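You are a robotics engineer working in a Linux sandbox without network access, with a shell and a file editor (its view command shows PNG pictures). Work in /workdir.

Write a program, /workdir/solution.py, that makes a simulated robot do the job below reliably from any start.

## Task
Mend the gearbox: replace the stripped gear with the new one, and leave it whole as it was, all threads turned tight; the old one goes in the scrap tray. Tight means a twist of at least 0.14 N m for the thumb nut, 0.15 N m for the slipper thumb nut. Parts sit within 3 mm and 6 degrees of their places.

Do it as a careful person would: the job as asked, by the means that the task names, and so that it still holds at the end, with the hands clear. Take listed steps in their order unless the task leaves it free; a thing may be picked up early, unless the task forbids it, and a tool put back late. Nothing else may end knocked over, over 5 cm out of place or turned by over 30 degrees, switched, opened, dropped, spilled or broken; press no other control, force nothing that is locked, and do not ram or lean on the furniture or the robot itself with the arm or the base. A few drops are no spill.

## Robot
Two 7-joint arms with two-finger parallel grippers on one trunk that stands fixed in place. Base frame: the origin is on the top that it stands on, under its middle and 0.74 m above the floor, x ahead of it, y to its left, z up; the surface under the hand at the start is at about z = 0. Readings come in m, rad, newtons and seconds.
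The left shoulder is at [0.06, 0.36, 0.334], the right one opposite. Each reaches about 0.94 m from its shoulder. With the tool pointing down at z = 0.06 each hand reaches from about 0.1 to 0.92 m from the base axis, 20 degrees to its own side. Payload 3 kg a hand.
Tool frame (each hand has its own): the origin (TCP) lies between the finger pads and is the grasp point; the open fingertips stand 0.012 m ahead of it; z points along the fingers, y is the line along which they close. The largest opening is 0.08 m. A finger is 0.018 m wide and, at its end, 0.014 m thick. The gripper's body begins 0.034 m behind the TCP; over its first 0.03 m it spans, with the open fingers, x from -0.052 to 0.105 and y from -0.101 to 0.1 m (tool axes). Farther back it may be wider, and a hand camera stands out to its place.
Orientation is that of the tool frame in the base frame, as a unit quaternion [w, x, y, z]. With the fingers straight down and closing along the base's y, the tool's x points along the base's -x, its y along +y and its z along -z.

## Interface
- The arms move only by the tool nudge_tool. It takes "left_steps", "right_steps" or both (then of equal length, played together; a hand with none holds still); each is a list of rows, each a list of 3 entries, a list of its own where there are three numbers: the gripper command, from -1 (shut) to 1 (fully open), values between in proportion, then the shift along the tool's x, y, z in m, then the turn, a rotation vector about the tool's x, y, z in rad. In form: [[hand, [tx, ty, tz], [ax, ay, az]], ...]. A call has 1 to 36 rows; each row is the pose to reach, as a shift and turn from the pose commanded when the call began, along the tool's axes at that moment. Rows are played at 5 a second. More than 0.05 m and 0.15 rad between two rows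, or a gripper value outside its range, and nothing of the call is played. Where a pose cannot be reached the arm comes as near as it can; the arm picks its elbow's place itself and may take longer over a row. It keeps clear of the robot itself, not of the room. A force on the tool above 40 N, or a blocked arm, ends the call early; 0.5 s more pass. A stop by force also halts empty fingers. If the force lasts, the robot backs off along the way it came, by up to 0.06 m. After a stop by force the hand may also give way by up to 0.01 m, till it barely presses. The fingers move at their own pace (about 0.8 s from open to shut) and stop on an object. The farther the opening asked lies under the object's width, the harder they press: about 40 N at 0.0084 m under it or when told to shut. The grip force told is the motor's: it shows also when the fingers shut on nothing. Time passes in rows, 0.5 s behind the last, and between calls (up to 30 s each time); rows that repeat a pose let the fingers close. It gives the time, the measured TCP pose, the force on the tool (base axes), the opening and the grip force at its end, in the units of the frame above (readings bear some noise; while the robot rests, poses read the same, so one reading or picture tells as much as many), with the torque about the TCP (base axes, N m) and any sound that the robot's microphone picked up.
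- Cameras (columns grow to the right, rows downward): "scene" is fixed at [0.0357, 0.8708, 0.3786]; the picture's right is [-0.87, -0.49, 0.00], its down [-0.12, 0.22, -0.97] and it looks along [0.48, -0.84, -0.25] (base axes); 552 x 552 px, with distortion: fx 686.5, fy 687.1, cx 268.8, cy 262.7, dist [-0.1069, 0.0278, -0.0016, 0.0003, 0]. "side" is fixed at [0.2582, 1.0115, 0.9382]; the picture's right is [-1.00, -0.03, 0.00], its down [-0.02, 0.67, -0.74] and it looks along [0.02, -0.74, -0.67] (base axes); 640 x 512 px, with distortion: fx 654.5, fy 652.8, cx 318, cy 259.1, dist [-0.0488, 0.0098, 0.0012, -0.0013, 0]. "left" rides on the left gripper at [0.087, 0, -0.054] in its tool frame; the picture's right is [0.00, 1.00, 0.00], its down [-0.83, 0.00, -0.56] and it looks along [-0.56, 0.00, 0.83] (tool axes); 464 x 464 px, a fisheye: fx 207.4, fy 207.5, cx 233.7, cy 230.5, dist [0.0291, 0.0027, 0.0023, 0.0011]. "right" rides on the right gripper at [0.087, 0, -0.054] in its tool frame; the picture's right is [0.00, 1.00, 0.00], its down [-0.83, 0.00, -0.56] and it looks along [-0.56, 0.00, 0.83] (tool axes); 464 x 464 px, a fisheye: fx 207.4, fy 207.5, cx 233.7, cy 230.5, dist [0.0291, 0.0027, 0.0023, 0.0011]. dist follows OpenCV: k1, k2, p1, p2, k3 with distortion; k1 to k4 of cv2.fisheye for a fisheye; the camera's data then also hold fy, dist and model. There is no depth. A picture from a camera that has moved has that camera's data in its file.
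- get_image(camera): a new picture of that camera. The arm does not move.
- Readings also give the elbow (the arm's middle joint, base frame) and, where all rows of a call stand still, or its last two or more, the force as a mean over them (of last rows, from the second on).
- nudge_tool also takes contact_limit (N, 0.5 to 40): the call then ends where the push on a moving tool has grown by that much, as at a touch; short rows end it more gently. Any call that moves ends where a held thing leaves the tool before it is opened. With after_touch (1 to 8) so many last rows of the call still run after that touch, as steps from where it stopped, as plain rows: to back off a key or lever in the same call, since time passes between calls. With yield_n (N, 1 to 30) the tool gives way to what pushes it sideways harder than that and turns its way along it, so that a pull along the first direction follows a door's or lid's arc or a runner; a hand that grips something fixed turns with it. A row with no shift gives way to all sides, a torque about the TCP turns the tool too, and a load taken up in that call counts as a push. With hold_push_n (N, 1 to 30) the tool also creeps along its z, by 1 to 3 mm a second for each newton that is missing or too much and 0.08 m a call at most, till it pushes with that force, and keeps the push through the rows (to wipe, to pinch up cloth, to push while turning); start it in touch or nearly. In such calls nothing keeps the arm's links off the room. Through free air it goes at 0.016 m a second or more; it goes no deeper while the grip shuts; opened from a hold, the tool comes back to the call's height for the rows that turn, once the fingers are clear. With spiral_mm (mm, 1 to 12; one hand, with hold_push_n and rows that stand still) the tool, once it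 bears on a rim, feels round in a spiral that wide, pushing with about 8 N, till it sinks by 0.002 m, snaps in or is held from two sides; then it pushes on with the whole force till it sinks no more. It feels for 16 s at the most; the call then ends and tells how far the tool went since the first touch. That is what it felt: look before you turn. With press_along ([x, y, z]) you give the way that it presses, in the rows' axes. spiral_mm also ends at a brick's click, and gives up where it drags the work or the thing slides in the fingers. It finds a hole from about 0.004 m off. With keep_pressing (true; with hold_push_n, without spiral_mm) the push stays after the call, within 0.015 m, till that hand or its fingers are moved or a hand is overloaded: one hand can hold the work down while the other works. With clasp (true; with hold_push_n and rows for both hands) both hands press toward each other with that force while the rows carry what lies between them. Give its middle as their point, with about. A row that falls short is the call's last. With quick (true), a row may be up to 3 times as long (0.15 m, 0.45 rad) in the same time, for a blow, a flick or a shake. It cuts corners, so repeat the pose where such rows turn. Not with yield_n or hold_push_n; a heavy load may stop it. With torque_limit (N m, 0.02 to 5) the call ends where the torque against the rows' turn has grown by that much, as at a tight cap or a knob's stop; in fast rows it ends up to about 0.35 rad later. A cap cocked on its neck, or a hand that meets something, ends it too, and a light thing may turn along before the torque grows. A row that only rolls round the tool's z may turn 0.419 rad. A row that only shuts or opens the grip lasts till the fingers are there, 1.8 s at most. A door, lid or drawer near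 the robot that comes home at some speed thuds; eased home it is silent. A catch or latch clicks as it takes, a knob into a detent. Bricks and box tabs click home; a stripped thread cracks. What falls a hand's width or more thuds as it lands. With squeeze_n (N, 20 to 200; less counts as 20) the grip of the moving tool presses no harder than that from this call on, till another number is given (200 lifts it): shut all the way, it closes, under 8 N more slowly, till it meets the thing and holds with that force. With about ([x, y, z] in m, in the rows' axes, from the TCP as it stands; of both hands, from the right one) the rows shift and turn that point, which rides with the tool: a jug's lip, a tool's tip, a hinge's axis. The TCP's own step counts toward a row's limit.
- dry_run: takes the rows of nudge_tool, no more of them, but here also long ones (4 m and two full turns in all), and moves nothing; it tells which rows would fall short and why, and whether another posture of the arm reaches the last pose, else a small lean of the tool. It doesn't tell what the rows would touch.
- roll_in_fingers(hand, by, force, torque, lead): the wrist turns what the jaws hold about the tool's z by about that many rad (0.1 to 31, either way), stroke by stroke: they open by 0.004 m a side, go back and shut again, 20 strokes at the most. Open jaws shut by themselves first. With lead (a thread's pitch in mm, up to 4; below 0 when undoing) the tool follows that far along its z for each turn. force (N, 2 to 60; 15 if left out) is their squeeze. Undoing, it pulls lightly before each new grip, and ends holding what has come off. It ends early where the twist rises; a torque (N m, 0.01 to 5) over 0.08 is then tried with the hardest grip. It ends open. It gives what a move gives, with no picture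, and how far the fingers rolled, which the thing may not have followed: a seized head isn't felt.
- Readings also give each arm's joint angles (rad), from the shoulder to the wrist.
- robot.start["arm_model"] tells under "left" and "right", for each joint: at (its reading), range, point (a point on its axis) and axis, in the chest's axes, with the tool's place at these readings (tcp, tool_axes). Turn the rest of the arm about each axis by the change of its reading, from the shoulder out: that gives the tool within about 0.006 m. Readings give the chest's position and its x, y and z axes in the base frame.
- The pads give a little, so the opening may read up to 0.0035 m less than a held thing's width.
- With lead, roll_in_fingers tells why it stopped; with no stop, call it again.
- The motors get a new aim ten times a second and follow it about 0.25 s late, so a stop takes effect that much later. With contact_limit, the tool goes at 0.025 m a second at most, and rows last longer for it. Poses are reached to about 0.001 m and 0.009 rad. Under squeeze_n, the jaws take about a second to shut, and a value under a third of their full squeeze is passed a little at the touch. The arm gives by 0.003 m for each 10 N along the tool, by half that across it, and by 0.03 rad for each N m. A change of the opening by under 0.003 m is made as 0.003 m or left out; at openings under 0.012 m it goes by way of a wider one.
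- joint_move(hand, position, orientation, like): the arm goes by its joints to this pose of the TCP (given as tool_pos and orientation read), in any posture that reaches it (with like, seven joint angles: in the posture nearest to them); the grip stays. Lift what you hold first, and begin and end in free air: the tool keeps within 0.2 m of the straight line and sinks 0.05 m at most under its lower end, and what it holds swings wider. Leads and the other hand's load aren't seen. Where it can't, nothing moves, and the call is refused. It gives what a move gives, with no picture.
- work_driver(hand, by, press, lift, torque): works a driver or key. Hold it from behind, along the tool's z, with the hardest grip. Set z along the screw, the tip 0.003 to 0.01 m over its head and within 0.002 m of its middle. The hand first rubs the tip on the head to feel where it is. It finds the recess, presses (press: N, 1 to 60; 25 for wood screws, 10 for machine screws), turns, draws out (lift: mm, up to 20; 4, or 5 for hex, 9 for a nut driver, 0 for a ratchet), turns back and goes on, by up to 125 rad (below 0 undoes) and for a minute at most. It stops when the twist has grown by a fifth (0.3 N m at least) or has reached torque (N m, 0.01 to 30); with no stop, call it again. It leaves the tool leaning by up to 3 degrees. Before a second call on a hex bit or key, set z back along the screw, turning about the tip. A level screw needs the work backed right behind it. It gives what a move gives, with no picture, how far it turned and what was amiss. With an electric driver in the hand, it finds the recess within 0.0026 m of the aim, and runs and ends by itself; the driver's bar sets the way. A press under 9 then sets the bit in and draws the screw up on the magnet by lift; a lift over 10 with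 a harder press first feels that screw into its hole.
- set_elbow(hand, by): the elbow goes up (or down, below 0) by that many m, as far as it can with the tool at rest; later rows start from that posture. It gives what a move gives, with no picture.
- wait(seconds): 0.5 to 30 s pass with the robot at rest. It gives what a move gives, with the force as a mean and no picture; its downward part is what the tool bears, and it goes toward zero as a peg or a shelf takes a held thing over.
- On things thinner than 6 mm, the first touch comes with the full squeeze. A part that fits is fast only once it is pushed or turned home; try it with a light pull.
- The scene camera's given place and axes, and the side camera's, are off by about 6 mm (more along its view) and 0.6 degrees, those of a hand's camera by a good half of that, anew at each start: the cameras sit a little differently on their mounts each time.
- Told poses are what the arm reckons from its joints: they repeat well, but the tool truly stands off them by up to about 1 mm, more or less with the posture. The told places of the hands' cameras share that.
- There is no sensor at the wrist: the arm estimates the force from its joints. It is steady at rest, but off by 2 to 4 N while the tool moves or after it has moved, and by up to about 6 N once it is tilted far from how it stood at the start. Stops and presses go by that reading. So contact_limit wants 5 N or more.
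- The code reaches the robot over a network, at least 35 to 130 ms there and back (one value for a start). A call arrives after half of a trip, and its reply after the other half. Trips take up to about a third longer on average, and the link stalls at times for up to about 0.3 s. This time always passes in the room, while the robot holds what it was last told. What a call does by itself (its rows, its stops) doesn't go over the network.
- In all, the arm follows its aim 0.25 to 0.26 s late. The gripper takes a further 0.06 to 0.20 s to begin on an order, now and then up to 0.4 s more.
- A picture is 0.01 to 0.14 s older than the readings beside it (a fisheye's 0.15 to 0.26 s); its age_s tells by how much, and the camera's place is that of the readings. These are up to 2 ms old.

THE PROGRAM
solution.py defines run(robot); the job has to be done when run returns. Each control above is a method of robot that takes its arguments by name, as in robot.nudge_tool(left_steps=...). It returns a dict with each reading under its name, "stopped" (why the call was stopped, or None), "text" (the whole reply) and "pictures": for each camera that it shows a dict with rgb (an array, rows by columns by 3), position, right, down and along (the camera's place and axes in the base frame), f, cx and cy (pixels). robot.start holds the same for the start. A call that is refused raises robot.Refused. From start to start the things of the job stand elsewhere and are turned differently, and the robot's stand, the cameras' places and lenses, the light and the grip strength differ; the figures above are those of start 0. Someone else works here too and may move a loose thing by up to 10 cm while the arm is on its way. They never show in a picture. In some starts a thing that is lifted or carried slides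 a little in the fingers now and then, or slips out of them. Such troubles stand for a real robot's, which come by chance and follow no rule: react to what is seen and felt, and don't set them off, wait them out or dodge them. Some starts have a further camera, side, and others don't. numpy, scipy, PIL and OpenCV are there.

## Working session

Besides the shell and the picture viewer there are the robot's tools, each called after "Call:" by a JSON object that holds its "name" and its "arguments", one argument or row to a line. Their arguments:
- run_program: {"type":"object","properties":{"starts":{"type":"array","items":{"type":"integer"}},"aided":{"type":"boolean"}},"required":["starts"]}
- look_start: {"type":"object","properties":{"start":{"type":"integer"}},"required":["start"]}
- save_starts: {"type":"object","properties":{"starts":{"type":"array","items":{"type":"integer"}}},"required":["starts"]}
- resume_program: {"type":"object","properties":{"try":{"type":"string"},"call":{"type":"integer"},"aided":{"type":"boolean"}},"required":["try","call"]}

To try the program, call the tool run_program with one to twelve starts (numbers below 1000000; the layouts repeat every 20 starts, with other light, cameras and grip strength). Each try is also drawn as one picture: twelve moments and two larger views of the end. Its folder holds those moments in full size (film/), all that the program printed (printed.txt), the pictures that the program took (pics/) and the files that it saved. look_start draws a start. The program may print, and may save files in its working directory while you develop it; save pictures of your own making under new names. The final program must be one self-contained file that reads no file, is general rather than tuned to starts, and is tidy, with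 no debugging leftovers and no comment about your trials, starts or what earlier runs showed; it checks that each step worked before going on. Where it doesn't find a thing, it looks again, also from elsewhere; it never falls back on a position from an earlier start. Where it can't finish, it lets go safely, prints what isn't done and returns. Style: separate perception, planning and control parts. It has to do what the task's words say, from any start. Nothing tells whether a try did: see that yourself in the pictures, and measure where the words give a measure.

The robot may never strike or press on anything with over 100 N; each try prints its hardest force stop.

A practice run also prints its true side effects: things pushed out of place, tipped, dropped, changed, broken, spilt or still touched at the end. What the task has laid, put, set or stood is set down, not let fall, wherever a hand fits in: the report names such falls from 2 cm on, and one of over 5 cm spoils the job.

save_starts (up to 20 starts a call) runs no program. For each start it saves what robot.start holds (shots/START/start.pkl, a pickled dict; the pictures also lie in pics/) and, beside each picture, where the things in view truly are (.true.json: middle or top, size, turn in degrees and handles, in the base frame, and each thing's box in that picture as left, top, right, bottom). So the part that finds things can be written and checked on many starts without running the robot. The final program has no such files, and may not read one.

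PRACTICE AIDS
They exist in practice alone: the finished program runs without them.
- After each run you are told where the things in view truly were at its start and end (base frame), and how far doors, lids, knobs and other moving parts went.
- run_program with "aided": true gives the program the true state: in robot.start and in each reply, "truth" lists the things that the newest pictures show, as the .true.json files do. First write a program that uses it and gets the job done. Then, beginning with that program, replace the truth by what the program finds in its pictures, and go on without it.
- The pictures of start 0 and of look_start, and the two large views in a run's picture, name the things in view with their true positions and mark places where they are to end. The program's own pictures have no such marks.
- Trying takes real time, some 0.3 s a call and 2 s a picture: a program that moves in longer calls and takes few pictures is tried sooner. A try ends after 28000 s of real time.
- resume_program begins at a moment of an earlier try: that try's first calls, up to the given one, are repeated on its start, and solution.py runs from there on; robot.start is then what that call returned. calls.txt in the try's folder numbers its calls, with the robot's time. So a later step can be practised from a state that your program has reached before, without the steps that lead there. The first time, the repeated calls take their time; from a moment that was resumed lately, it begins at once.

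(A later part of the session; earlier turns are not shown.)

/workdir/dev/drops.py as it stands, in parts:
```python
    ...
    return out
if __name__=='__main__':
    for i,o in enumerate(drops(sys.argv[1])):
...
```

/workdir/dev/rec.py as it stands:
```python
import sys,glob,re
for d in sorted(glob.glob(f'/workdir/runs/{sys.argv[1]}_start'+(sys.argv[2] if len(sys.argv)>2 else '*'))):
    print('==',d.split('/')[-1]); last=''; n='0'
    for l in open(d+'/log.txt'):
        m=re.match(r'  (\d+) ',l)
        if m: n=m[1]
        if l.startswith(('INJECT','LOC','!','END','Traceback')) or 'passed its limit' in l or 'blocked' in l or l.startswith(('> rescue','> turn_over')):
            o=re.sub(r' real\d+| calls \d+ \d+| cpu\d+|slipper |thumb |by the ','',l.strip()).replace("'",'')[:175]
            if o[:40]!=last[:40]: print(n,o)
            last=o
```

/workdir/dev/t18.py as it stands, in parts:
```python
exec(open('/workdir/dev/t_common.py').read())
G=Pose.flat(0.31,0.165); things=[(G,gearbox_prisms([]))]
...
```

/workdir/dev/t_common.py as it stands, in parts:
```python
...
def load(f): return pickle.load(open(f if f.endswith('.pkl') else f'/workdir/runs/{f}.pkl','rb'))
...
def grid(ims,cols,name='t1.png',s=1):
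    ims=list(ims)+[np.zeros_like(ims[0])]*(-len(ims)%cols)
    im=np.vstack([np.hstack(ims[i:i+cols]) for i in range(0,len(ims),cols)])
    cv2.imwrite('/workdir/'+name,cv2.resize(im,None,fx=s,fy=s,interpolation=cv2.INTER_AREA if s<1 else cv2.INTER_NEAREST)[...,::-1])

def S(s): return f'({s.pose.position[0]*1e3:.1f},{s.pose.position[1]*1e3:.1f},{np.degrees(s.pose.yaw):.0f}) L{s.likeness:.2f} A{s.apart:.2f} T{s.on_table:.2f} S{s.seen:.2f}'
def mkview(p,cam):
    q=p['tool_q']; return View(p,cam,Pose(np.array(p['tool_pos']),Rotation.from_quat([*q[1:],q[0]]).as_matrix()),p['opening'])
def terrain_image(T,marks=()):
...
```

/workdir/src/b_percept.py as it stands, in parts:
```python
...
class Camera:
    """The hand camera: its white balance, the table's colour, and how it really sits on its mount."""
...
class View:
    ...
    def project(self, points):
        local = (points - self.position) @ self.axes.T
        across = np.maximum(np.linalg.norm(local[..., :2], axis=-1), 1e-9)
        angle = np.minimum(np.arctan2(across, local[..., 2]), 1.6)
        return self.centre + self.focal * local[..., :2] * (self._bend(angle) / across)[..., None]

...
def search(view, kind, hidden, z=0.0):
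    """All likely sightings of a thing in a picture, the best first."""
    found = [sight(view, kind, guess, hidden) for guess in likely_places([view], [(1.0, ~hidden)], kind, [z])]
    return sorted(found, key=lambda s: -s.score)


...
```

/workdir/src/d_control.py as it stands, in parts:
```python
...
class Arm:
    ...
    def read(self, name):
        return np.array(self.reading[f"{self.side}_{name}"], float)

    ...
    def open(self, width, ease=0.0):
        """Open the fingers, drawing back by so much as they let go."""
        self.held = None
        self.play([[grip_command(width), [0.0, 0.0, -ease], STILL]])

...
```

```bash
cd /workdir; grep -n "^>" runs/033_start122/log.txt | tail -8; awk '/^> fit slipper thumb nut/{f=1} f' runs/033_start122/log.txt | cut -c1-190 | head -120
```

```text
1036:> screw_down slipper thumb nut t1521 real2738
1042:> recover slipper thumb nut t1526 real2765
1043:> set_aside slipper thumb nut t1526 real2765
1047:> set_down slipper thumb nut t1529 real2773
1061:> pick_up slipper thumb nut t1545 real2807
1071:> fit slipper thumb nut t1567 real2831
1077:> screw_down slipper thumb nut t1581 real2861
1134:> stand_clear  t1718 real3203
> fit slipper thumb nut t1452 real2606
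  1020 t1455.8 r 17 (310.3,131.0,135.0) y-110 F [1.6, -3.3, -1.5] Tz -0.22 j1.1 op 23.4 g 19.7   
  1021 t1456.6 r 1 (310.2,131.4,121.3) y-110 F [2.1, -0.5, -0.1] Tz -0.07 j1.1 op 23.4 g 19.5   
  1022 t1457.9 r 1 (310.3,131.3,121.2) y-110 F [1.7, -0.4, -0.2] Tz -0.02 j1.1 op 23.1 g 31.4 s  
  1023 t1463.2 r 10 (309.8,130.1,104.6) y-110 F [1.6, 0.5, -0.1] Tz -0.03 j1.1 op 23.1 g 31.7 hsp STOP row 10 : it sank and bears again, or is held from two sides {'the right tool went since
> screw_down slipper thumb nut t1463 real2633
  1024 t1466.9 r 11 (310.2,130.2,104.6) y0 F [2.0, 1.9, 1.9] Tz -0.21 j0.3 op 23.1 g 31.0 h  
  1025 t1468.0 r 2 (309.9,130.1,107.3) y0 F [2.0, 0.2, -1.7] Tz -0.2 j0.3 op 23.1 g 31.0   
= comes_away  True
!  screw_down slipper thumb nut Blocked the slipper thumb nut does not take the thread
!  fit slipper thumb nut Blocked the slipper thumb nut does not take the thread
> recover slipper thumb nut t1468 real2658
> set_aside slipper thumb nut t1468 real2658
  1027 t1469.3 r 1 (310.0,129.7,133.4) y0 F [3.0, -0.8, -1.2] Tz -0.11 j0.4 op 23.1 g 30.9   
  1029 t1471.1 r 5 (209.3,149.9,134.4) y0 F [4.2, -1.2, -2.1] Tz -0.12 j0.4 op 23.1 g 31.7   
  1030 pic  INHAND slipper thumb nut tool(0.3,0.1,7.4) tilt 180 yaw -148.0
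> set_down slipper thumb nut t1471 real2665
  1031 t1472.7 r 3 (209.9,150.2,44.6) y0 F [3.4, 0.6, -1.1] Tz -0.05 j0.3 op 23.1 g 31.5   
  1032 t1474.5 r 6 (210.1,150.2,14.8) y0 F [3.2, -0.7, 2.4] Tz -0.02 j0.2 op 23.1 g 31.5 c  
  1033 t1475.8 r 1 (210.1,150.2,15.5) y0 F [2.6, -0.7, 2.4] Tz -0.1 j0.2 op 40.2 g 0.1   
  1034 t1477.3 r 4 (210.1,149.6,134.7) y0 F [1.7, -2.6, -0.8] Tz -0.13 j0.4 op 40.2 g 0.0   
  1037 t1478.9 r 3 (210.1,150.1,135.1) y0 F [1.8, -2.4, -0.5] Tz -0.18 j0.4 op 80.1 g 0.1 q  
  1038 pic 
  1041 t1481.6 r 7 (210.1,149.7,135.0) y85 F [2.2, -1.5, 0.9] Tz -0.19 j0.6 op 80.1 g 0.1 q  
  1042 pic 
  1045 t1484.3 r 7 (210.2,150.3,135.9) y170 F [1.9, -0.1, 2.3] Tz -0.18 j0.9 op 80.1 g 0.1 q  
  1046 pic 
  1049 t1487.0 r 7 (210.1,150.1,135.1) y-110 F [1.8, -2.8, -0.5] Tz 0.04 j1.1 op 80.1 g 0.0 q  
  1050 pic 
LOC slipper thumb nut at (210.0,150.0) calls 1034 1050 -> ('(209.9,150.8,7.4)', 2) truth {((0.21, 0.151, 0.007), 180)} cpu10
> pick_up slipper thumb nut t1487 real2696
  1053 t1499.6 r 13 (209.9,150.5,135.8) y30 F [3.1, -2.0, 1.4] Tz -0.1 j0.5 op 39.9 g 0.0 q  
  1054 t1501.0 r 4 (209.3,149.9,100.0) y30 F [2.7, -3.0, 1.4] Tz -0.17 j0.4 op 39.9 g 0.0   
  1055 pic 
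    sight (210.2,150.7,0.0) y-0.1 L0.91 A1.00 T1.00 S1.00 ERR slipper thumb nut (0.2,-0.3,0.0) tilt 180 yaw -148.0
= spot slipper thumb nut True
  1056 t1502.9 r 2 (210.6,150.4,34.7) y30 F [-1.3, -0.8, 0.8] Tz -0.13 j0.3 op 39.9 g 0.1   
  1057 t1504.3 r 4 (210.4,150.3,14.6) y30 F [0.9, -2.0, 1.5] Tz -0.11 j0.3 op 39.9 g 0.1 c  
  1058 t1506.1 r 1 (210.3,150.2,14.4) y30 F [0.9, -1.9, 1.5] Tz -0.1 j0.3 op 23.4 g 18.6 s  
  1059 t1507.6 r 4 (209.5,150.5,134.4) y30 F [2.6, 0.1, -1.3] Tz -0.25 j0.5 op 23.4 g 19.0   
> fit slipper thumb nut t1508 real2713
  1061 t1512.4 r 20 (279.2,137.0,135.1) y-179 F [1.8, 0.5, 0.1] Tz -0.09 j0.9 op 23.4 g 19.5   
  1062 t1514.8 r 9 (309.8,131.7,135.4) y-110 F [1.6, -0.1, -0.3] Tz -0.13 j1.1 op 23.4 g 19.0   
  1063 t1515.7 r 1 (309.9,131.3,121.1) y-110 F [2.6, 0.1, -0.3] Tz -0.08 j1.0 op 23.4 g 18.9   
  1064 t1517.1 r 1 (310.1,131.2,121.2) y-110 F [2.8, 0.1, -0.4] Tz -0.07 j1.0 op 23.1 g 31.1 s  
  1065 t1520.9 r 10 (309.4,130.8,104.3) y-110 F [2.0, 0.8, 1.5] Tz -0.06 j1.0 op 23.1 g 30.9 hsp STOP row 10 : it sank and bears again, or is held from two sides {'the right tool went since 
> screw_down slipper thumb nut t1521 real2738
  1066 t1524.6 r 11 (310.2,130.6,104.5) y0 F [1.1, -1.4, 5.6] Tz -0.01 j0.2 op 23.1 g 31.6 h  
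  1067 t1525.6 r 2 (310.1,130.5,106.9) y0 F [2.3, -0.5, -0.6] Tz -0.07 j0.2 op 23.1 g 30.5   
= comes_away  True
!  screw_down slipper thumb nut Blocked the slipper thumb nut does not take the thread
!  fit slipper thumb nut Blocked the slipper thumb nut does not take the thread
> recover slipper thumb nut t1526 real2765
> set_aside slipper thumb nut t1526 real2765
  1069 t1526.9 r 1 (309.2,130.8,133.5) y0 F [0.8, -1.3, -0.3] Tz -0.19 j0.3 op 23.1 g 31.1   
  1071 t1528.8 r 5 (209.2,149.5,134.3) y0 F [3.3, -1.8, 1.0] Tz -0.14 j0.3 op 23.1 g 31.1   
  1072 pic  INHAND slipper thumb nut tool(0.2,0.5,7.3) tilt 180 yaw -178.0
> set_down slipper thumb nut t1529 real2773
  1073 t1530.5 r 3 (210.2,150.2,44.3) y-0 F [0.8, -4.4, 0.7] Tz -0.03 j0.2 op 23.1 g 31.2   
  1074 t1532.3 r 6 (210.4,150.0,15.0) y-0 F [2.1, -2.7, -0.8] Tz -0.19 j0.2 op 23.1 g 31.1 c  
  1075 t1533.6 r 1 (210.2,149.8,15.5) y-0 F [2.9, -2.6, 0.1] Tz -0.3 j0.2 op 40.2 g 0.1   
  1076 t1535.2 r 4 (210.0,149.8,134.5) y0 F [1.3, -3.0, -1.1] Tz -0.19 j0.3 op 40.2 g 0.0   
  1079 t1536.9 r 3 (210.0,149.9,134.4) y0 F [1.2, -2.8, -1.3] Tz -0.12 j0.3 op 80.1 g 0.0 q  
  1080 pic 
  1083 t1539.6 r 7 (210.3,150.2,134.9) y85 F [1.2, -0.1, 1.4] Tz -0.11 j0.5 op 80.1 g 0.0 q  
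  1084 pic 
  1087 t1542.3 r 7 (209.7,150.2,136.1) y170 F [3.0, -2.7, -2.2] Tz -0.09 j0.8 op 80.1 g 0.0 q  
  1088 pic 
  1091 t1545.1 r 7 (210.6,150.2,135.4) y-110 F [1.9, -2.7, 1.3] Tz -0.13 j1.0 op 80.1 g 0.1 q  
  1092 pic 
LOC slipper thumb nut at (210.0,150.0) calls 1076 1092 -> ('(209.9,150.0,7.4)', 2) truth set() cpu12
> pick_up slipper thumb nut t1545 real2807
  1095 t1559.4 r 14 (209.3,149.3,134.9) y15 F [-0.7, -1.4, 1.6] Tz -0.2 j0.4 op 40.2 g 0.0 q  
  1096 t1560.6 r 3 (209.8,149.5,99.5) y16 F [3.5, -1.9, 1.2] Tz -0.07 j0.3 op 40.2 g 0.0   
  1097 pic 
    sight (210.4,150.0,0.0) y0.2 L0.90 A1.00 T0.99 S1.00
= spot slipper thumb nut True
  1098 t1562.6 r 2 (210.5,150.2,35.2) y15 F [3.1, -1.2, -0.2] Tz -0.12 j0.2 op 40.2 g 0.1   
  1099 t1564.2 r 5 (210.8,150.3,14.9) y15 F [1.6, -3.2, -1.0] Tz -0.15 j0.2 op 40.2 g 0.2 c  
  1100 t1565.8 r 1 (210.8,150.2,14.8) y15 F [1.5, -3.2, -1.1] Tz -0.14 j0.2 op 22.8 g 19.4 s  
  1101 t1567.4 r 4 (211.1,150.0,134.8) y15 F [2.5, -1.1, 1.7] Tz -0.15 j0.4 op 22.8 g 19.7   
> fit slipper thumb nut t1567 real2831
  1103 t1572.3 r 20 (275.5,137.5,134.8) y166 F [1.3, -0.4, 1.2] Tz -0.09 j0.8 op 22.8 g 19.9   
  1104 t1575.1 r 11 (310.3,131.4,135.0) y-110 F [0.1, -0.8, -1.4] Tz -0.16 j1.0 op 22.8 g 19.3   
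  1105 t1575.9 r 1 (309.6,131.1,121.0) y-110 F [1.1, -0.8, -0.1] Tz 0.08 j1.0 op 22.8 g 19.2   
  1106 t1577.2 r 1 (309.6,131.0,121.0) y-110 F [1.0, -0.9, -0.2] Tz 0.08 j1.0 op 22.8 g 31.1 s  
  1107 t1580.9 r 10 (309.9,130.0,104.9) y-110 F [3.1, -2.2, 1.3] Tz -0.09 j0.9 op 22.8 g 31.3 hsp STOP row 10 : it sank and bears again, or is held from two sides {'the right tool went since
> screw_down slipper thumb nut t1581 real2861
  1108 t1584.6 r 11 (310.4,130.5,104.8) y0 F [5.6, -2.2, 4.7] Tz 0.02 j0.2 op 22.8 g 31.2 h  
  1109 t1585.6 r 2 (310.4,130.2,106.2) y0 F [6.6, 0.8, -0.9] Tz -0.04 j0.2 op 22.8 g 31.2   
  1110 t1586.4 r 1 (310.5,130.3,104.8) y0 F [5.3, -1.4, 4.4] Tz 0.01 j0.2 op 22.8 g 31.2   
= comes_away  False
  1111 t1593.5 r 24 (310.8,130.4,102.9) y0 F [4.7, 1.0, 0.0] Tz -0.03 j0.2 op 23.1 g 31.4 s  
  1112 t1600.3 r 24 (310.5,130.3,103.0) y0 F [3.4, 1.5, 0.3] Tz -0.08 j0.2 op 23.4 g 31.1 s  
  1113 t1606.7 r 24 (310.3,130.4,103.0) y0 F [4.4, 2.4, 0.0] Tz -0.19 j0.2 op 22.8 g 31.5 s  
  1114 t1613.3 r 24 (310.7,130.4,103.4) y0 F [4.7, 0.4, -0.4] Tz -0.17 j0.2 op 23.1 g 31.5 s  
  1115 t1619.7 r 24 (310.7,130.4,103.1) y0 F [5.4, 0.7, 0.3] Tz -0.18 j0.2 op 23.4 g 31.4 s  
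  1116 t1626.4 r 24 (310.4,130.3,103.2) y0 F [1.9, 2.3, 0.7] Tz -0.28 j0.2 op 22.8 g 31.7 s  
  1117 t1629.6 r 12 (309.5,130.2,103.2) y-109 F [1.6, -1.6, 0.7] Tz -0.12 j0.9 op 33.9 g 0.0   
  1118 t1630.4 r 1 (309.5,130.4,104.6) y-110 F [1.6, -1.5, 1.3] Tz -0.18 j0.9 op 33.9 g 0.1   
  1119 t1631.8 r 1 (309.7,130.3,104.3) y-110 F [1.9, -1.7, 0.9] Tz -0.17 j0.9 op 22.8 g 31.5 s  
  1120 t1634.6 r 11 (310.4,130.3,104.3) y0 F [2.1, -0.4, 0.1] Tz -0.15 j0.2 op 22.8 g 31.2 t  
  1121 t1637.8 r 12 (309.4,130.5,104.5) y-110 F [1.5, 0.4, 0.4] Tz -0.08 j0.9 op 33.9 g 0.0   
  1122 t1638.7 r 1 (310.3,130.9,106.1) y-110 F [0.6, 0.1, 0.0] Tz -0.16 j0.9 op 33.9 g 0.1   
  1123 t1640.1 r 1 (310.2,130.9,105.9) y-110 F [0.6, -0.2, 0.2] Tz -0.15 j0.9 op 23.1 g 31.6 s  
  1124 t1642.9 r 11 (309.9,130.7,105.9) y-0 F [1.3, -2.9, 1.0] Tz -0.06 j0.2 op 23.1 g 32.0 t  
  1125 t1646.3 r 12 (310.2,130.9,105.8) y-110 F [3.0, -1.7, -1.1] Tz -0.1 j0.9 op 34.2 g 0.0   
  1126 t1647.1 r 1 (310.0,131.0,105.8) y-110 F [2.7, -2.2, -0.6] Tz -0.17 j0.9 op 34.2 g 0.1   
  1127 t1648.8 r 1 (310.0,131.0,105.7) y-110 F [2.7, -2.2, -0.7] Tz -0.16 j0.9 op 22.8 g 31.1 s  
  1128 t1652.8 r 11 (309.8,131.0,105.8) y-0 F [2.5, -1.9, 1.6] Tz 0.06 j0.2 op 22.8 g 32.0 t  
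  1129 t1656.0 r 12 (310.0,131.3,105.8) y-109 F [2.0, -2.5, 0.0] Tz -0.07 j0.9 op 33.6 g 0.1   
  1130 t1656.8 r 1 (310.1,131.4,105.5) y-110 F [2.5, -2.0, 0.3] Tz -0.1 j0.9 op 33.6 g 0.1   
  1131 t1658.0 r 1 (310.4,131.3,105.8) y-110 F [2.0, -2.3, 1.0] Tz -0.09 j0.9 op 23.1 g 31.2 s  
  1132 t1660.9 r 11 (310.1,130.6,105.9) y-1 F [0.3, 0.4, 2.5] Tz -0.2 j0.2 op 22.8 g 30.8 t  
  1133 t1664.2 r 12 (310.6,130.8,105.8) y-110 F [1.3, -1.9, -0.5] Tz -0.02 j0.9 op 33.9 g 0.0   
  1134 t1665.0 r 1 (310.2,131.0,106.3) y-110 F [1.4, -1.9, -0.7] Tz -0.04 j0.9 op 33.9 g 0.0   
  1135 t1666.4 r 1 (310.2,130.9,106.2) y-110 F [1.5, -1.8, -0.6] Tz -0.04 j0.9 op 23.1 g 31.1 s  
  1136 t1669.3 r 11 (309.9,130.8,106.2) y-0 F [1.1, -1.0, 0.1] Tz -0.2 j0.2 op 23.1 g 31.3 t  
  1137 t1672.5 r 12 (309.8,130.7,106.1) y-110 F [2.7, -1.1, -0.4] Tz -0.08 j0.9 op 34.2 g 0.1   
  1138 t1673.3 r 1 (310.6,131.1,106.1) y-110 F [3.2, -1.4, -0.6] Tz -0.16 j0.9 op 34.2 g 0.0   
```

```bash
cd /workdir && grep -n "^[>!]" runs/033_start124/log.txt | tail -40; awk '/^> fit slipper thumb nut/{f=1} f' runs/033_start124/log.txt | cut -c1-190 | head -70
```

```text
902:> set_down slipper thumb nut t1440 real2478
916:> pick_up slipper thumb nut t1456 real2511
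926:> fit slipper thumb nut t1478 real2533
932:> screw_down slipper thumb nut t1492 real2559
936:!  screw_down slipper thumb nut Blocked the slipper thumb nut does not take the thread
937:!  fit slipper thumb nut Blocked the slipper thumb nut does not take the thread
938:> recover slipper thumb nut t1496 real2589
939:> set_aside slipper thumb nut t1496 real2589
943:> set_down slipper thumb nut t1499 real2596
957:> rescue slipper thumb nut t1515 real2628
963:> set_aside slipper thumb nut t1544 real2657
967:> set_down slipper thumb nut t1548 real2665
981:> pick_up slipper thumb nut t1564 real2697
991:> fit slipper thumb nut t1583 real2714
996:> screw_down slipper thumb nut t1595 real2739
1000:!  screw_down slipper thumb nut Blocked the slipper thumb nut does not take the thread
1001:!  fit slipper thumb nut Blocked the slipper thumb nut does not take the thread
1002:> recover slipper thumb nut t1599 real2765
1003:> set_aside slipper thumb nut t1599 real2765
1007:> set_down slipper thumb nut t1602 real2771
1021:> rescue slipper thumb nut t1619 real2804
1027:> set_aside slipper thumb nut t1644 real2831
1031:> set_down slipper thumb nut t1648 real2838
1045:> pick_up slipper thumb nut t1663 real2870
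1055:> fit slipper thumb nut t1680 real2888
1062:> screw_down slipper thumb nut t1693 real2923
1066:!  screw_down slipper thumb nut Blocked the slipper thumb nut does not take the thread
1067:!  fit slipper thumb nut Blocked the slipper thumb nut does not take the thread
1068:> recover slipper thumb nut t1697 real2949
1069:> set_aside slipper thumb nut t1697 real2949
1073:> set_down slipper thumb nut t1700 real2955
1087:> rescue slipper thumb nut t1716 real2985
1093:> set_aside slipper thumb nut t1740 real3010
1097:> set_down slipper thumb nut t1743 real3017
1111:> pick_up slipper thumb nut t1759 real3049
1121:> fit slipper thumb nut t1777 real3068
1128:> screw_down slipper thumb nut t1790 real3106
1132:!  screw_down slipper thumb nut Blocked the slipper thumb nut does not take the thread
1133:!  fit slipper thumb nut Blocked the slipper thumb nut does not take the thread
1134:> stand_clear  t1795 real3133
> fit slipper thumb nut t1357 real2314
  854 t1362.1 r 20 (272.0,161.7,135.2) y136 F [-1.2, 0.5, -0.5] Tz -0.16 j0.8 op 23.4 g 20.4   
  855 t1365.7 r 15 (310.2,131.9,135.4) y-110 F [-1.9, -1.0, 0.9] Tz -0.12 j1.1 op 23.4 g 19.9   
  856 t1366.5 r 1 (310.1,132.1,120.7) y-109 F [0.6, -0.6, 1.7] Tz -0.15 j1.0 op 23.4 g 20.1   
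  857 t1367.8 r 1 (310.3,131.9,120.8) y-109 F [0.8, -0.5, 1.6] Tz -0.15 j1.0 op 23.1 g 32.2 s  
  858 t1371.6 r 10 (310.2,130.8,104.6) y-109 F [-1.1, -1.2, 1.0] Tz -0.01 j1.0 op 23.1 g 32.0 hsp STOP row 10 : it sank and bears again, or is held from two sides {'the right tool went since
> screw_down slipper thumb nut t1372 real2339
  859 t1375.3 r 11 (311.1,131.1,104.5) y0 F [-2.3, -1.0, 4.7] Tz -0.17 j0.3 op 23.1 g 32.2 h  
  860 t1376.3 r 2 (310.7,130.9,107.5) y1 F [-0.9, 0.5, -0.6] Tz -0.24 j0.3 op 23.1 g 31.5   
= comes_away  True
!  screw_down slipper thumb nut Blocked the slipper thumb nut does not take the thread
!  fit slipper thumb nut Blocked the slipper thumb nut does not take the thread
> recover slipper thumb nut t1376 real2365
> set_aside slipper thumb nut t1376 real2365
  862 t1377.4 r 1 (310.3,131.1,133.7) y1 F [-0.9, -1.6, -1.5] Tz -0.18 j0.3 op 23.1 g 32.3   
  864 t1379.5 r 6 (219.4,200.0,133.4) y0 F [-1.3, -1.9, 0.1] Tz -0.21 j0.3 op 23.1 g 31.8   
  865 pic  INHAND slipper thumb nut tool(1.4,0.0,8.4) tilt 180 yaw -30.0
> set_down slipper thumb nut t1380 real2372
  866 t1381.2 r 3 (219.2,199.6,44.5) y0 F [-1.2, -2.1, 2.0] Tz -0.11 j0.2 op 23.1 g 31.9   
  867 t1383.0 r 6 (220.0,199.4,14.6) y0 F [-1.3, -2.2, 1.1] Tz 0.04 j0.2 op 23.1 g 31.5 c  
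  868 t1383.8 r 1 (219.9,199.2,15.9) y0 F [-0.4, -1.9, 1.0] Tz -0.12 j0.2 op 40.0 g 0.0   
  869 t1385.2 r 4 (219.8,199.4,134.8) y0 F [-0.8, -0.7, 0.4] Tz -0.22 j0.3 op 40.0 g 0.0   
  872 t1386.9 r 3 (220.6,200.7,134.1) y0 F [-1.4, -0.6, 0.1] Tz -0.16 j0.3 op 79.9 g 0.1 q  
  873 pic 
  876 t1389.5 r 7 (220.7,200.1,135.6) y85 F [-1.8, -0.9, 0.9] Tz -0.28 j0.6 op 79.9 g 0.0 q  
  877 pic 
  880 t1392.4 r 7 (220.4,199.7,135.3) y170 F [-1.5, -0.8, -0.2] Tz -0.19 j0.8 op 79.9 g 0.2 q  
  881 pic 
  884 t1395.1 r 7 (219.9,200.1,134.9) y-110 F [-1.9, -1.2, -0.9] Tz -0.16 j1.0 op 79.9 g 0.0 q  
  885 pic 
LOC slipper thumb nut at (220.0,200.0) calls 869 885 -> ('(219.3,199.7,7.5)', 2) truth {((0.219, 0.199, 0.007), 180)} cpu12
> pick_up slipper thumb nut t1395 real2404
  888 t1409.2 r 14 (218.3,199.6,135.1) y15 F [-0.1, -0.4, -0.4] Tz -0.15 j0.3 op 39.3 g 0.0 q  
  889 t1410.6 r 4 (218.8,199.3,99.6) y15 F [-0.6, -2.0, 1.8] Tz -0.02 j0.3 op 39.3 g 0.1   
  890 pic 
    sight (219.7,199.7,0.0) y-0.3 L0.90 A1.00 T0.99 S1.00 ERR slipper thumb nut (0.7,0.7,-0.0) tilt 180 yaw -30.0
= spot slipper thumb nut True
  891 t1412.4 r 2 (220.2,199.2,35.4) y15 F [-1.3, -0.9, 1.0] Tz -0.09 j0.3 op 39.3 g 0.0   
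  892 t1414.0 r 5 (219.9,199.7,15.1) y15 F [-1.2, -0.9, 1.2] Tz -0.06 j0.2 op 39.3 g 0.0 c  
  893 t1415.7 r 1 (219.9,199.6,15.0) y15 F [-1.0, -0.8, 1.2] Tz -0.06 j0.2 op 22.8 g 20.4 s  
  894 t1417.1 r 4 (219.4,199.8,134.6) y15 F [-0.6, -2.1, -0.9] Tz -0.15 j0.3 op 22.8 g 20.0   
> fit slipper thumb nut t1417 real2423
  896 t1422.0 r 20 (278.5,155.7,135.1) y166 F [-2.1, 1.1, 1.1] Tz -0.2 j0.8 op 22.8 g 19.9   
  897 t1424.8 r 11 (310.4,131.8,134.9) y-110 F [-0.6, -1.9, 0.0] Tz -0.14 j1.1 op 22.8 g 20.5   
  898 t1425.6 r 1 (310.7,131.6,120.9) y-110 F [-2.1, -1.7, 1.6] Tz -0.1 j1.0 op 22.8 g 20.1   
  899 t1426.9 r 1 (310.7,131.6,120.9) y-110 F [-2.1, -1.7, 1.7] Tz -0.1 j1.0 op 22.5 g 32.6 s  
  900 t1432.0 r 10 (310.4,130.8,107.5) y-110 F [-0.9, -0.7, 2.1] Tz -0.12 j1.0 op 22.5 g 31.8 hsp STOP row 10 : it sank and bears again, or is held from two sides {'the right tool went since
> screw_down slipper thumb nut t1432 real2447
  901 t1435.7 r 11 (310.6,130.8,107.5) y0 F [-0.4, -1.8, 3.6] Tz -0.15 j0.2 op 22.5 g 32.0 h  
  902 t1436.7 r 2 (310.5,130.6,110.2) y1 F [-1.3, -1.3, -0.8] Tz -0.29 j0.2 op 22.5 g 32.0   
= comes_away  True
!  screw_down slipper thumb nut Blocked the slipper thumb nut does not take the thread
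!  fit slipper thumb nut Blocked the slipper thumb nut does not take the thread
> recover slipper thumb nut t1437 real2471
> set_aside slipper thumb nut t1437 real2471
  904 t1437.9 r 1 (310.1,129.9,134.2) y1 F [-1.5, -0.6, 0.2] Tz -0.14 j0.3 op 22.5 g 32.4   
  906 t1439.8 r 6 (219.4,200.5,134.5) y-0 F [0.3, -1.3, 0.9] Tz -0.09 j0.3 op 22.5 g 31.8   
  907 pic  INHAND slipper thumb nut tool(0.4,-0.5,10.5) tilt 178 yaw -45.0
> set_down slipper thumb nut t1440 real2478
  908 t1441.5 r 3 (220.3,200.2,44.5) y-0 F [-1.2, -0.4, 1.2] Tz -0.13 j0.2 op 22.5 g 32.0   
  909 t1443.6 r 6 (220.4,200.2,17.5) y-0 F [-0.6, -1.4, 1.8] Tz 0.05 j0.2 op 22.5 g 32.0 c STOP row 6 : the force on the tool changed by as much as was asked 
  910 t1444.8 r 1 (220.0,199.5,18.6) y-0 F [-1.2, -1.3, 0.3] Tz -0.1 j0.2 op 39.6 g 0.1   
  911 t1446.3 r 4 (219.1,199.3,135.6) y-0 F [-0.3, -2.1, 1.1] Tz -0.17 j0.3 op 39.6 g 0.1   
  914 t1447.9 r 3 (219.7,200.1,135.1) y-0 F [-0.6, -0.8, 1.4] Tz -0.19 j0.3 op 79.7 g 0.1 q  
  915 pic 
  918 t1450.6 r 7 (219.4,200.0,135.1) y85 F [-1.6, -0.2, 0.8] Tz -0.15 j0.5 op 79.7 g 0.0 q  
  919 pic 
  922 t1453.4 r 7 (220.7,200.2,134.6) y170 F [-0.8, -1.3, 1.2] Tz -0.22 j0.8 op 79.7 g 0.0 q  
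  923 pic 
  926 t1456.3 r 7 (220.4,199.9,135.1) y-110 F [-1.4, -1.2, 0.0] Tz -0.12 j1.0 op 79.7 g 0.1 q  
```

```bash
cd /workdir && for s in 122 124 132 133; do echo == $s; grep -E "PLAN|INJECT" runs/033_start$s/log.txt | cut -c1-200; done; echo; echo "flipped parts in hand / sighted in all logs:"; grep -hoE "(INHAND|ERR) [a-z ]+ (tool)?\([^)]*\) tilt 1[5-8][0-9]" -r runs/*/log.txt -H | sed -E 's/(tool)?\([^)]*\)//; s/:(INHAND|ERR)//; s/tilt.*//' | sort | uniq -c
```

```text
== 122
PLAN {'drops': [('slipper thumb nut', 'off'), ('thumb nut by the differential', 'on')], 'flips': [('inner slipper plate', 'off')], 'first': False}
INJECT drop slipper thumb nut (311.5,164.4,134.9)
INJECT flip inner slipper plate
INJECT drop thumb nut by the differential (313.1,275.6,134.8)
== 124
PLAN {'drops': [('slipper thumb nut', 'off'), ('thumb nut by the differential', 'off')], 'flips': [('inner slipper plate', 'off')], 'first': False}
INJECT drop slipper thumb nut (311.6,160.7,135.1)
INJECT flip inner slipper plate
INJECT drop thumb nut by the differential (294.7,192.4,135.0)
== 132
PLAN {'drops': [('gear cover', 'off'), ('new gear', 'on')], 'flips': [('pressure plate', 'off')], 'first': False}
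INJECT flip pressure plate
INJECT drop gear cover (267.2,146.6,134.8)
INJECT drop new gear (301.7,143.3,135.0)
== 133
PLAN {'drops': [('pressure plate', 'off'), ('thumb nut by the differential', 'on')], 'flips': [('inner slipper plate', 'off')], 'first': False}
INJECT drop pressure plate (291.8,101.4,135.2)
INJECT flip inner slipper plate
INJECT drop thumb nut by the differential (337.2,189.0,135.0)

flipped parts in hand / sighted in all logs:
      3 runs/024_start0/log.txt slipper thumb nut  
      2 runs/024_start10/log.txt thumb nut  
     13 runs/030_start14/log.txt slipper spring  
      3 runs/030_start14/log.txt slipper thumb nut  
     12 runs/030_start18/log.txt slipper spring  
      8 runs/030_start2/log.txt slipper spring  
      3 runs/030_start2/log.txt slipper thumb nut  
      3 runs/030_start4/log.txt slipper spring  
      2 runs/030_start4/log.txt slipper thumb nut  
      6 runs/033_start122/log.txt slipper thumb nut  
     17 runs/033_start124/log.txt slipper thumb nut  
```

```bash
cd /workdir && python3 dev/rec.py 033 132 | cut -c1-220 | tail -120
```

```text
== 033_start132
82 INJECT flip pressure plate
82 > turn_over pressure plate t136
124 LOC pressure plate at (390.0,10.0) -> ((389.9,9.2,5.2), 179) truth {((0.389, 0.009, 0.005), 180)}
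124 > rescue pressure plate t195
131 > turn_over pressure plate t226
175 LOC pressure plate at (250.0,-20.0) -> ((251.6,-20.3,5.9), 1) truth {((0.251, -0.02, 0.005), 0)}
304 INJECT drop gear cover (267.2,146.6,134.8)
304 !  set_aside gear cover Slipped the fingers do not hold the part
321 LOC gear cover at (267.2,146.7) -> ((226.6,129.0,20.9), 174) truth {((0.225, 0.13, 0.021), 173)}
321 > rescue gear cover t573
328 !  rescue gear cover Slipped the gear cover did not come along
346 LOC gear cover at (227.8,109.6) -> ((227.3,128.6,20.0), 174) truth {((0.225, 0.13, 0.021), 173)}
346 > rescue gear cover t626
353 !  rescue gear cover Slipped the gear cover did not come along
371 LOC gear cover at (228.1,109.0) -> ((227.8,127.5,19.8), 174) truth {((0.225, 0.13, 0.021), 173)}
371 > rescue gear cover t680
378 !  rescue gear cover Slipped the gear cover did not come along
396 LOC gear cover at (229.4,107.8) -> ((227.5,128.5,20.0), 174) truth {((0.225, 0.13, 0.021), 173)}
396 > rescue gear cover t733
401 401 t770.0 r 14 (227.7,114.6,61.5) y93 F [0.0, 0.6, -0.7] Tz 0.09 j0.4 op 54.9 g 0.0 c STOP row 8 : the force on the tool passed its limit at 40 N (the readings are from after
403 !  rescue gear cover Slipped the gear cover did not come along
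421 LOC gear cover at (228.6,108.3) -> ((227.8,128.0,20.5), 172) truth {((0.225, 0.13, 0.021), 173)}
421 > rescue gear cover t786
426 426 t822.8 r 15 (229.0,113.8,60.5) y93 F [0.8, 0.6, -0.5] Tz 0.1 j0.3 op 56.1 g 0.0 c STOP row 9 : the force on the tool passed its limit at 40 N (the readings are from after 
428 !  rescue gear cover Slipped the gear cover did not come along
446 LOC gear cover at (228.6,108.2) -> ((227.0,128.5,19.9), 174) truth {((0.225, 0.13, 0.021), 173)}
446 > rescue gear cover t838
453 !  rescue gear cover Slipped the gear cover did not come along
471 LOC gear cover at (228.2,108.0) -> ((227.7,128.5,20.4), 174) truth {((0.225, 0.13, 0.021), 173)}
471 > rescue gear cover t891
478 !  rescue gear cover Slipped the gear cover did not come along
496 LOC gear cover at (226.5,152.3) -> ((206.8,131.3,11.6), 179) truth {((0.206, 0.132, 0.011), 180)}
496 > rescue gear cover t946
503 > turn_over gear cover t990
546 LOC gear cover at (350.0,-70.0) -> ((350.9,-70.3,11.4), 0) truth {((0.35, -0.07, 0.011), 0)}
598 INJECT drop new gear (301.7,143.3,135.0)
598 !  fit new gear Slipped the fingers do not hold the part
615 LOC new gear at (301.4,143.0) -> ((193.1,227.5,10.6), 10) truth {((0.194, 0.226, 0.009), 0)}
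631 LOC new gear at (192.1,228.7) -> ((195.1,227.3,9.2), 173) truth {((0.194, 0.226, 0.009), 0)}
631 > rescue new gear t1192
640 > turn_over new gear t1226
684 LOC new gear at (190.0,-70.0) -> ((190.1,-70.7,9.1), 177) truth {((0.19, -0.071, 0.009), 180)}
684 > rescue new gear t1283
691 > turn_over new gear t1318
736 LOC new gear at (160.0,30.0) -> ((160.9,30.2,8.8), 177) truth {((0.16, 0.03, 0.009), 0)}
736 > rescue new gear t1381
743 > turn_over new gear t1417
787 LOC new gear at (180.0,-80.0) -> ((178.9,-79.5,9.4), 176) truth set()
787 > rescue new gear t1479
794 > turn_over new gear t1511
839 LOC new gear at (160.0,30.0) -> ((160.9,29.5,8.7), 178) truth {((0.161, 0.029, 0.009), 0)}
839 > rescue new gear t1575
846 > turn_over new gear t1608
889 LOC new gear at (180.0,-80.0) -> ((181.3,-80.6,9.2), 178) truth set()
889 > rescue new gear t1665
896 > turn_over new gear t1699
940 LOC new gear at (160.0,30.0) -> ((160.6,30.3,8.8), 177) truth {((0.16, 0.03, 0.009), 0)}
940 > rescue new gear t1758
947 > turn_over new gear t1792
990 LOC new gear at (180.0,-80.0) -> ((180.0,-81.7,9.5), 177) truth {((0.18, -0.082, 0.009), 180)}
990 > rescue new gear t1849
997 > turn_over new gear t1882
1042 LOC new gear at (160.0,30.0) -> ((160.4,30.3,8.8), 177) truth {((0.16, 0.03, 0.009), 0)}
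1042 > rescue new gear t1943
1049 > turn_over new gear t1976
1093 LOC new gear at (190.0,-70.0) -> ((189.9,-70.4,9.3), 177) truth {((0.19, -0.071, 0.009), 180)}
1093 > rescue new gear t2037
1100 > turn_over new gear t2069
1127 !  recover new gear Failure the new gear could not be set upright
1127 END t2117
```

```bash
cd /workdir && cat > dev/t20.py <<'EOF'
exec(open('/workdir/dev/t_common.py').read())
import os
def crops(run,name,size=0.03,maxd=0.25,inhand=False):
    out=[]
    fs=sorted(glob.glob(f'/workdir/runs/{run}/p*.pkl')); cam=Camera(load(fs[0]))
    for f in fs:
        p=load(f)
        if p['mount'] is None: continue
        for t in p['truth'] or []:
            if t['name']==name and 'tilt' in t:
                c=np.array(t['centre']); d=np.linalg.norm(c-p['position'])
                held=np.linalg.norm(c-p['tool_pos'])<0.03
                if d<maxd and (c[2]<0.03 and not inhand or held and inhand):
                    cam.mount=p['mount']; v=mkview(p,cam); u=v.project(c); r=int(size/2/d*207)+2
                    if np.linalg.norm(u-v.centre)>170 or v.blind[int(u[1]),int(u[0])] and not inhand: continue
                    M=np.array([[r*2/200,0,u[0]-r],[0,r*2/200,u[1]-r]])
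                    im=cv2.warpAffine(p['rgb'],M,(200,200),flags=cv2.INTER_CUBIC|cv2.WARP_INVERSE_MAP)
                    cv2.putText(im,f"{run[-3:]} {os.path.basename(f)[1:5]} t{t['tilt']} d{d*1e3:.0f}",(2,14),0,0.45,(255,255,255),1)
                    out.append((t['tilt'],d,im))
    return out
if __name__=='__main__':
    ims=[]
    for run in ('033_start124','033_start122'):
        c=crops(run,'slipper thumb nut',0.04); c.sort(key=lambda x:x[1]); ims+=[x[2] for x in c if x[0]>150][:6]
    for run in ('033_start133','033_start132'):
        c=crops(run,'slipper thumb nut',0.04); c.sort(key=lambda x:x[1]); ims+=[x[2] for x in c if x[0]<10][:3]
    for run in ('033_start124','033_start133'):
        c=crops(run,'slipper thumb nut',0.04,inhand=True); ims+=[x[2] for x in c][:3]
    grid(ims,6)
EOF
python3 dev/t20.py
```

```text
(no output)
```

View /workdir/t1.png

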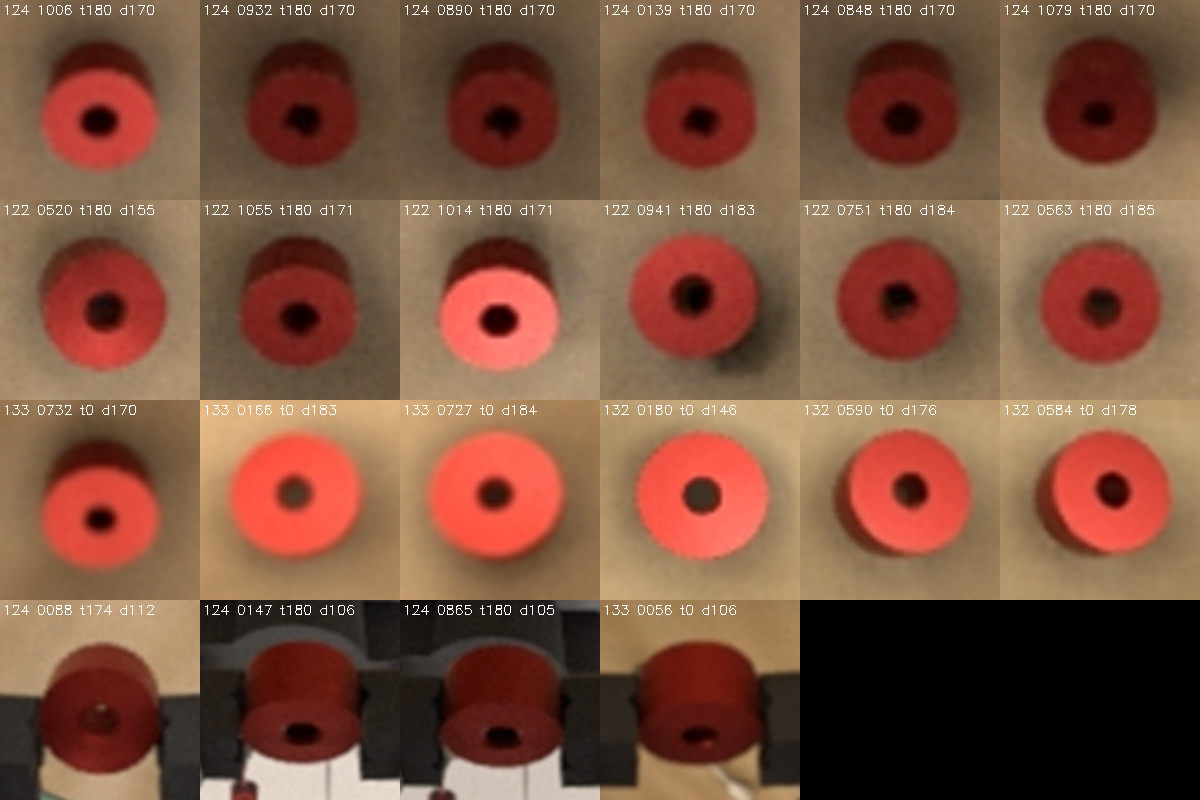

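```bash
cd /workdir && cat > dev/t21.py <<'EOF'
exec(open('/workdir/dev/t20.py').read().split("if __name__")[0])
ims=[]
runs=['030_start14','030_start18','030_start2','030_start4']
for inh in (False,True):
  for flip in (0,1):
    for run in runs[:3]:
        c=crops(run,'slipper spring',0.026,inhand=inh); c.sort(key=lambda x:x[1]); c=[x[2] for x in c if (x[0]>170 if flip else x[0]<10)][:2]
        ims+=c+[np.zeros((200,200,3),np.uint8)]*(2-len(c))
grid(ims,6)
ims=[]
c=crops('033_start132','new gear',0.045); c.sort(key=lambda x:x[1])
ims+=[x[2] for x in c if x[0]<10][:12]+[x[2] for x in c if x[0]>170][:12]
grid(ims,6,'t2.png')
EOF
python3 dev/t21.py
```

```text
(no output)
```

View /workdir/t1.png

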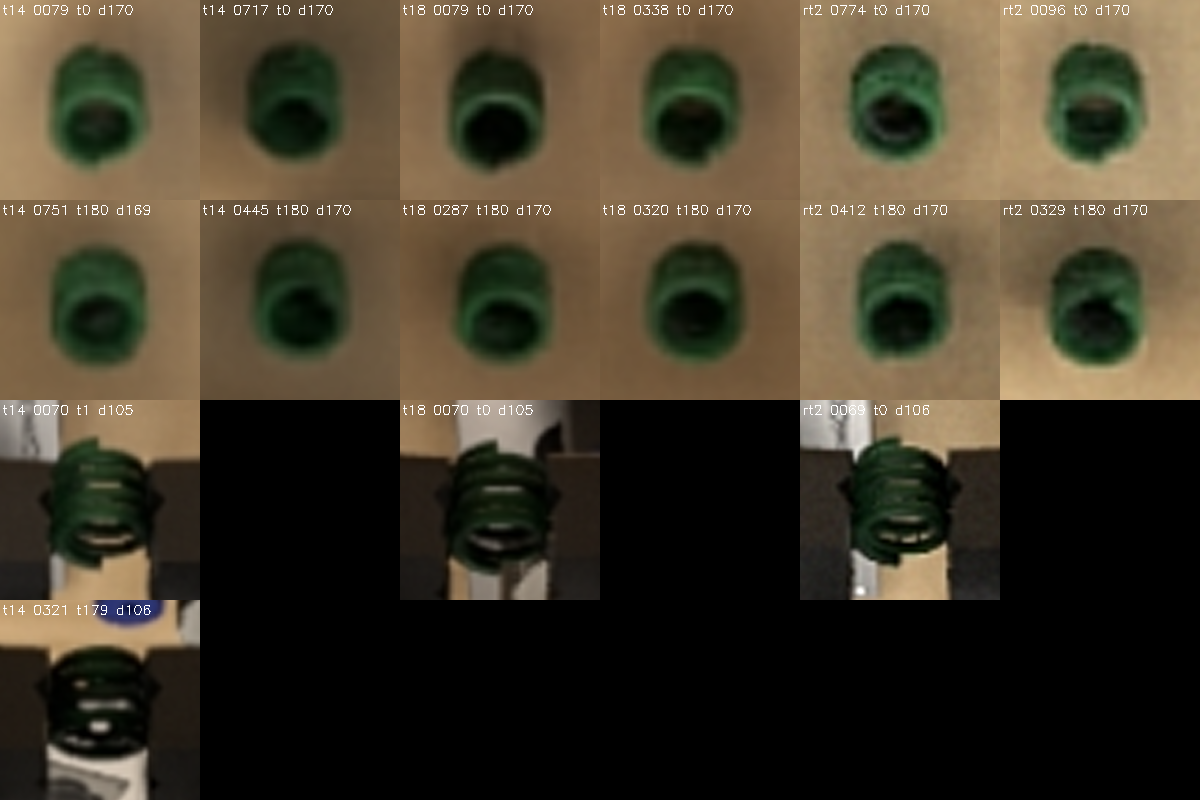

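View /workdir/t2.png

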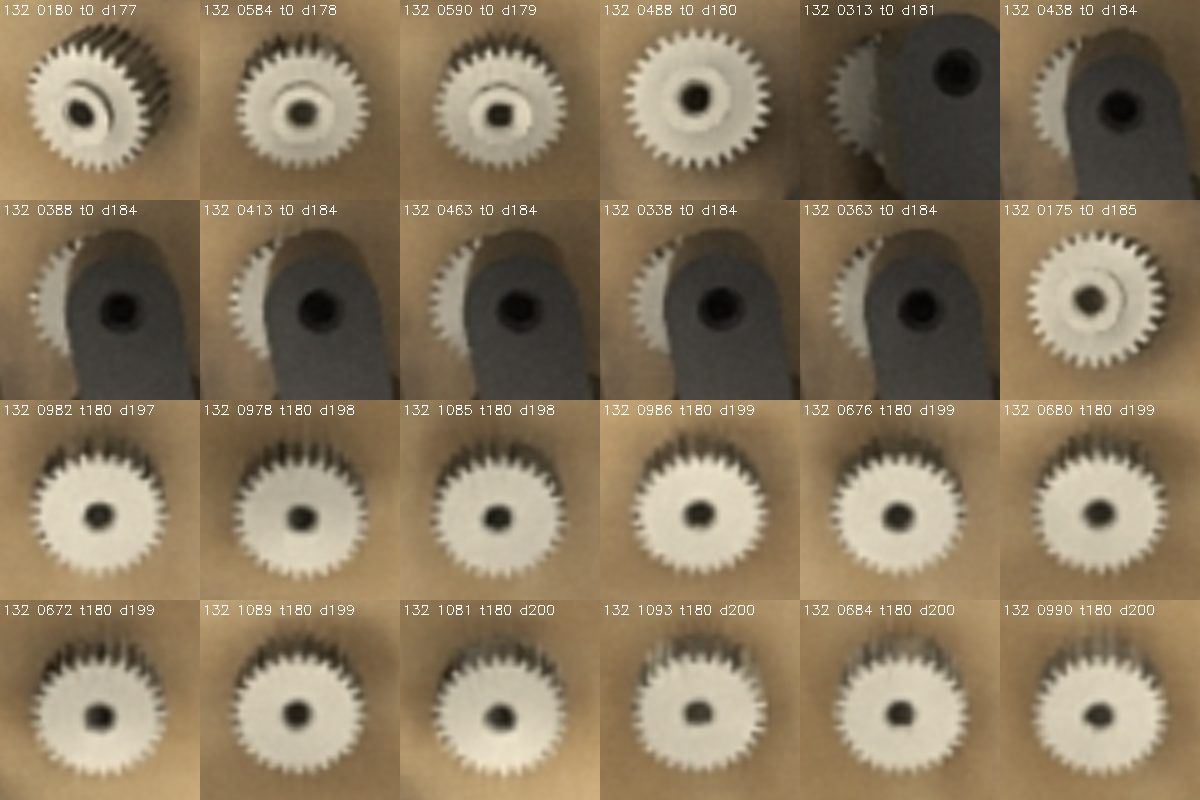

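```bash
cd /workdir && cat > dev/t22.py <<'EOF'
import re,glob,collections,numpy as np
R=collections.defaultdict(list)
for f in sorted(glob.glob('runs/0[23]*/log.txt')):
    L=open(f).read().split('\n')
    for i,l in enumerate(L):
        if l.startswith('> screw_down'):
            nm=re.sub(r' t\d+ real.*','',l[13:])
            z=lambda s: float(re.search(r'\(([-\d.]+),([-\d.]+),([-\d.]+)\)',s).group(3))
            try:
                res=next(x for x in L[i+1:i+6] if x.startswith('= comes_away'))
                R[nm].append((f[5:-8],z(L[i-1]),z(L[i+1]),round(z(L[i+2])-z(L[i+1]),1),res.split()[-1]))
            except Exception as e: print(f,i,e)
for nm,v in R.items():
    print(nm,len(v)); ok=[x for x in v if x[-1]=='False']
    print('  after feel',sorted(x[1] for x in ok)); print('  rise',sorted(x[3] for x in ok)); print('  away',[x for x in v if x[-1]=='True'])
EOF
python3 dev/t22.py; grep -n "tilt 1[5-8][0-9]" runs/024_start10/log.txt | cut -c1-200; tail -5 runs/024_start10/log.txt | cut -c1-200
```

```text
thumb nut by the slipper 21
  after feel [67.1, 67.2, 67.3, 67.5, 67.5, 67.5, 67.6, 67.6, 67.6, 67.7, 67.7, 67.7, 67.8, 67.8, 68.2, 68.2, 68.3, 68.5, 69.9, 69.9, 70.8]
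  rise [-0.6, -0.5, -0.4, -0.3, -0.3, -0.3, -0.2, -0.2, -0.2, -0.1, 0.0, 0.0, 0.0, 0.0, 0.0, 0.0, 0.0, 0.1, 0.1, 0.1, 0.1]
  away []
thumb nut by the differential 21
  after feel [66.1, 67.0, 67.1, 67.1, 67.1, 67.4, 67.5, 67.5, 67.6, 67.6, 67.6, 67.7, 67.7, 67.8, 67.9, 67.9, 68.0, 68.0, 68.0, 68.1, 68.1]
  rise [-1.0, -0.9, -0.8, -0.6, -0.6, -0.5, -0.5, -0.5, -0.5, -0.2, 0.0, 0.0, 0.0, 0.0, 0.0, 0.0, 0.0, 0.0, 0.1, 0.1, 0.1]
  away []
slipper thumb nut 28
  after feel [104.9, 110.2, 110.4, 110.5, 110.6, 110.6, 110.7, 110.8, 110.9, 110.9, 110.9, 110.9, 111.0, 111.0, 111.1, 111.1, 111.1, 111.1, 111.2, 111.3]
  rise [-1.2, -1.1, -0.9, -0.8, -0.8, -0.8, -0.8, -0.6, -0.5, -0.4, 0.0, 0.0, 0.0, 0.0, 0.0, 0.0, 0.0, 0.1, 0.1, 1.4]
  away [('033_start122', 104.6, 104.6, 2.7, 'True'), ('033_start122', 104.3, 104.5, 2.4, 'True'), ('033_start124', 104.6, 104.5, 3.0, 'True'), ('033_start124', 107.5, 107.5, 2.7, 'True'), ('033_start124', 104.4, 104.4, 3.2, 'True'), ('033_start124', 104.8, 104.8, 2.5, 'True'), ('033_start124', 104.5, 104.5, 3.3, 'True'), ('033_start124', 104.4, 104.4, 2.8, 'True')]
472:    sight (205.3,-43.9,0.0) y-60.6 L0.79 A1.00 T0.99 S1.00 ERR thumb nut (0.3,-0.9,0.0) tilt 180 yaw -106.0
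480:  560 pic  INHAND thumb nut tool(-0.4,-0.1,8.0) tilt 180 yaw -91.0
!  turn_over gear cover Blocked the left hand did not get to [ 0.508 -0.099  0.36 ]
> stand_clear  t987 real1717
  649 t987.5 r 1 (439.7,-260.1,359.8) y-0 F [1.4, -0.6, -0.7] Tz 0.02 op 56.3 g 0.1   
gearbox (310.1,215.0,0.0) 0.26186129756836757 mount (4.4,4.0,-5.6,-2.9,-6.6,3.6)
END t988 real1718
```

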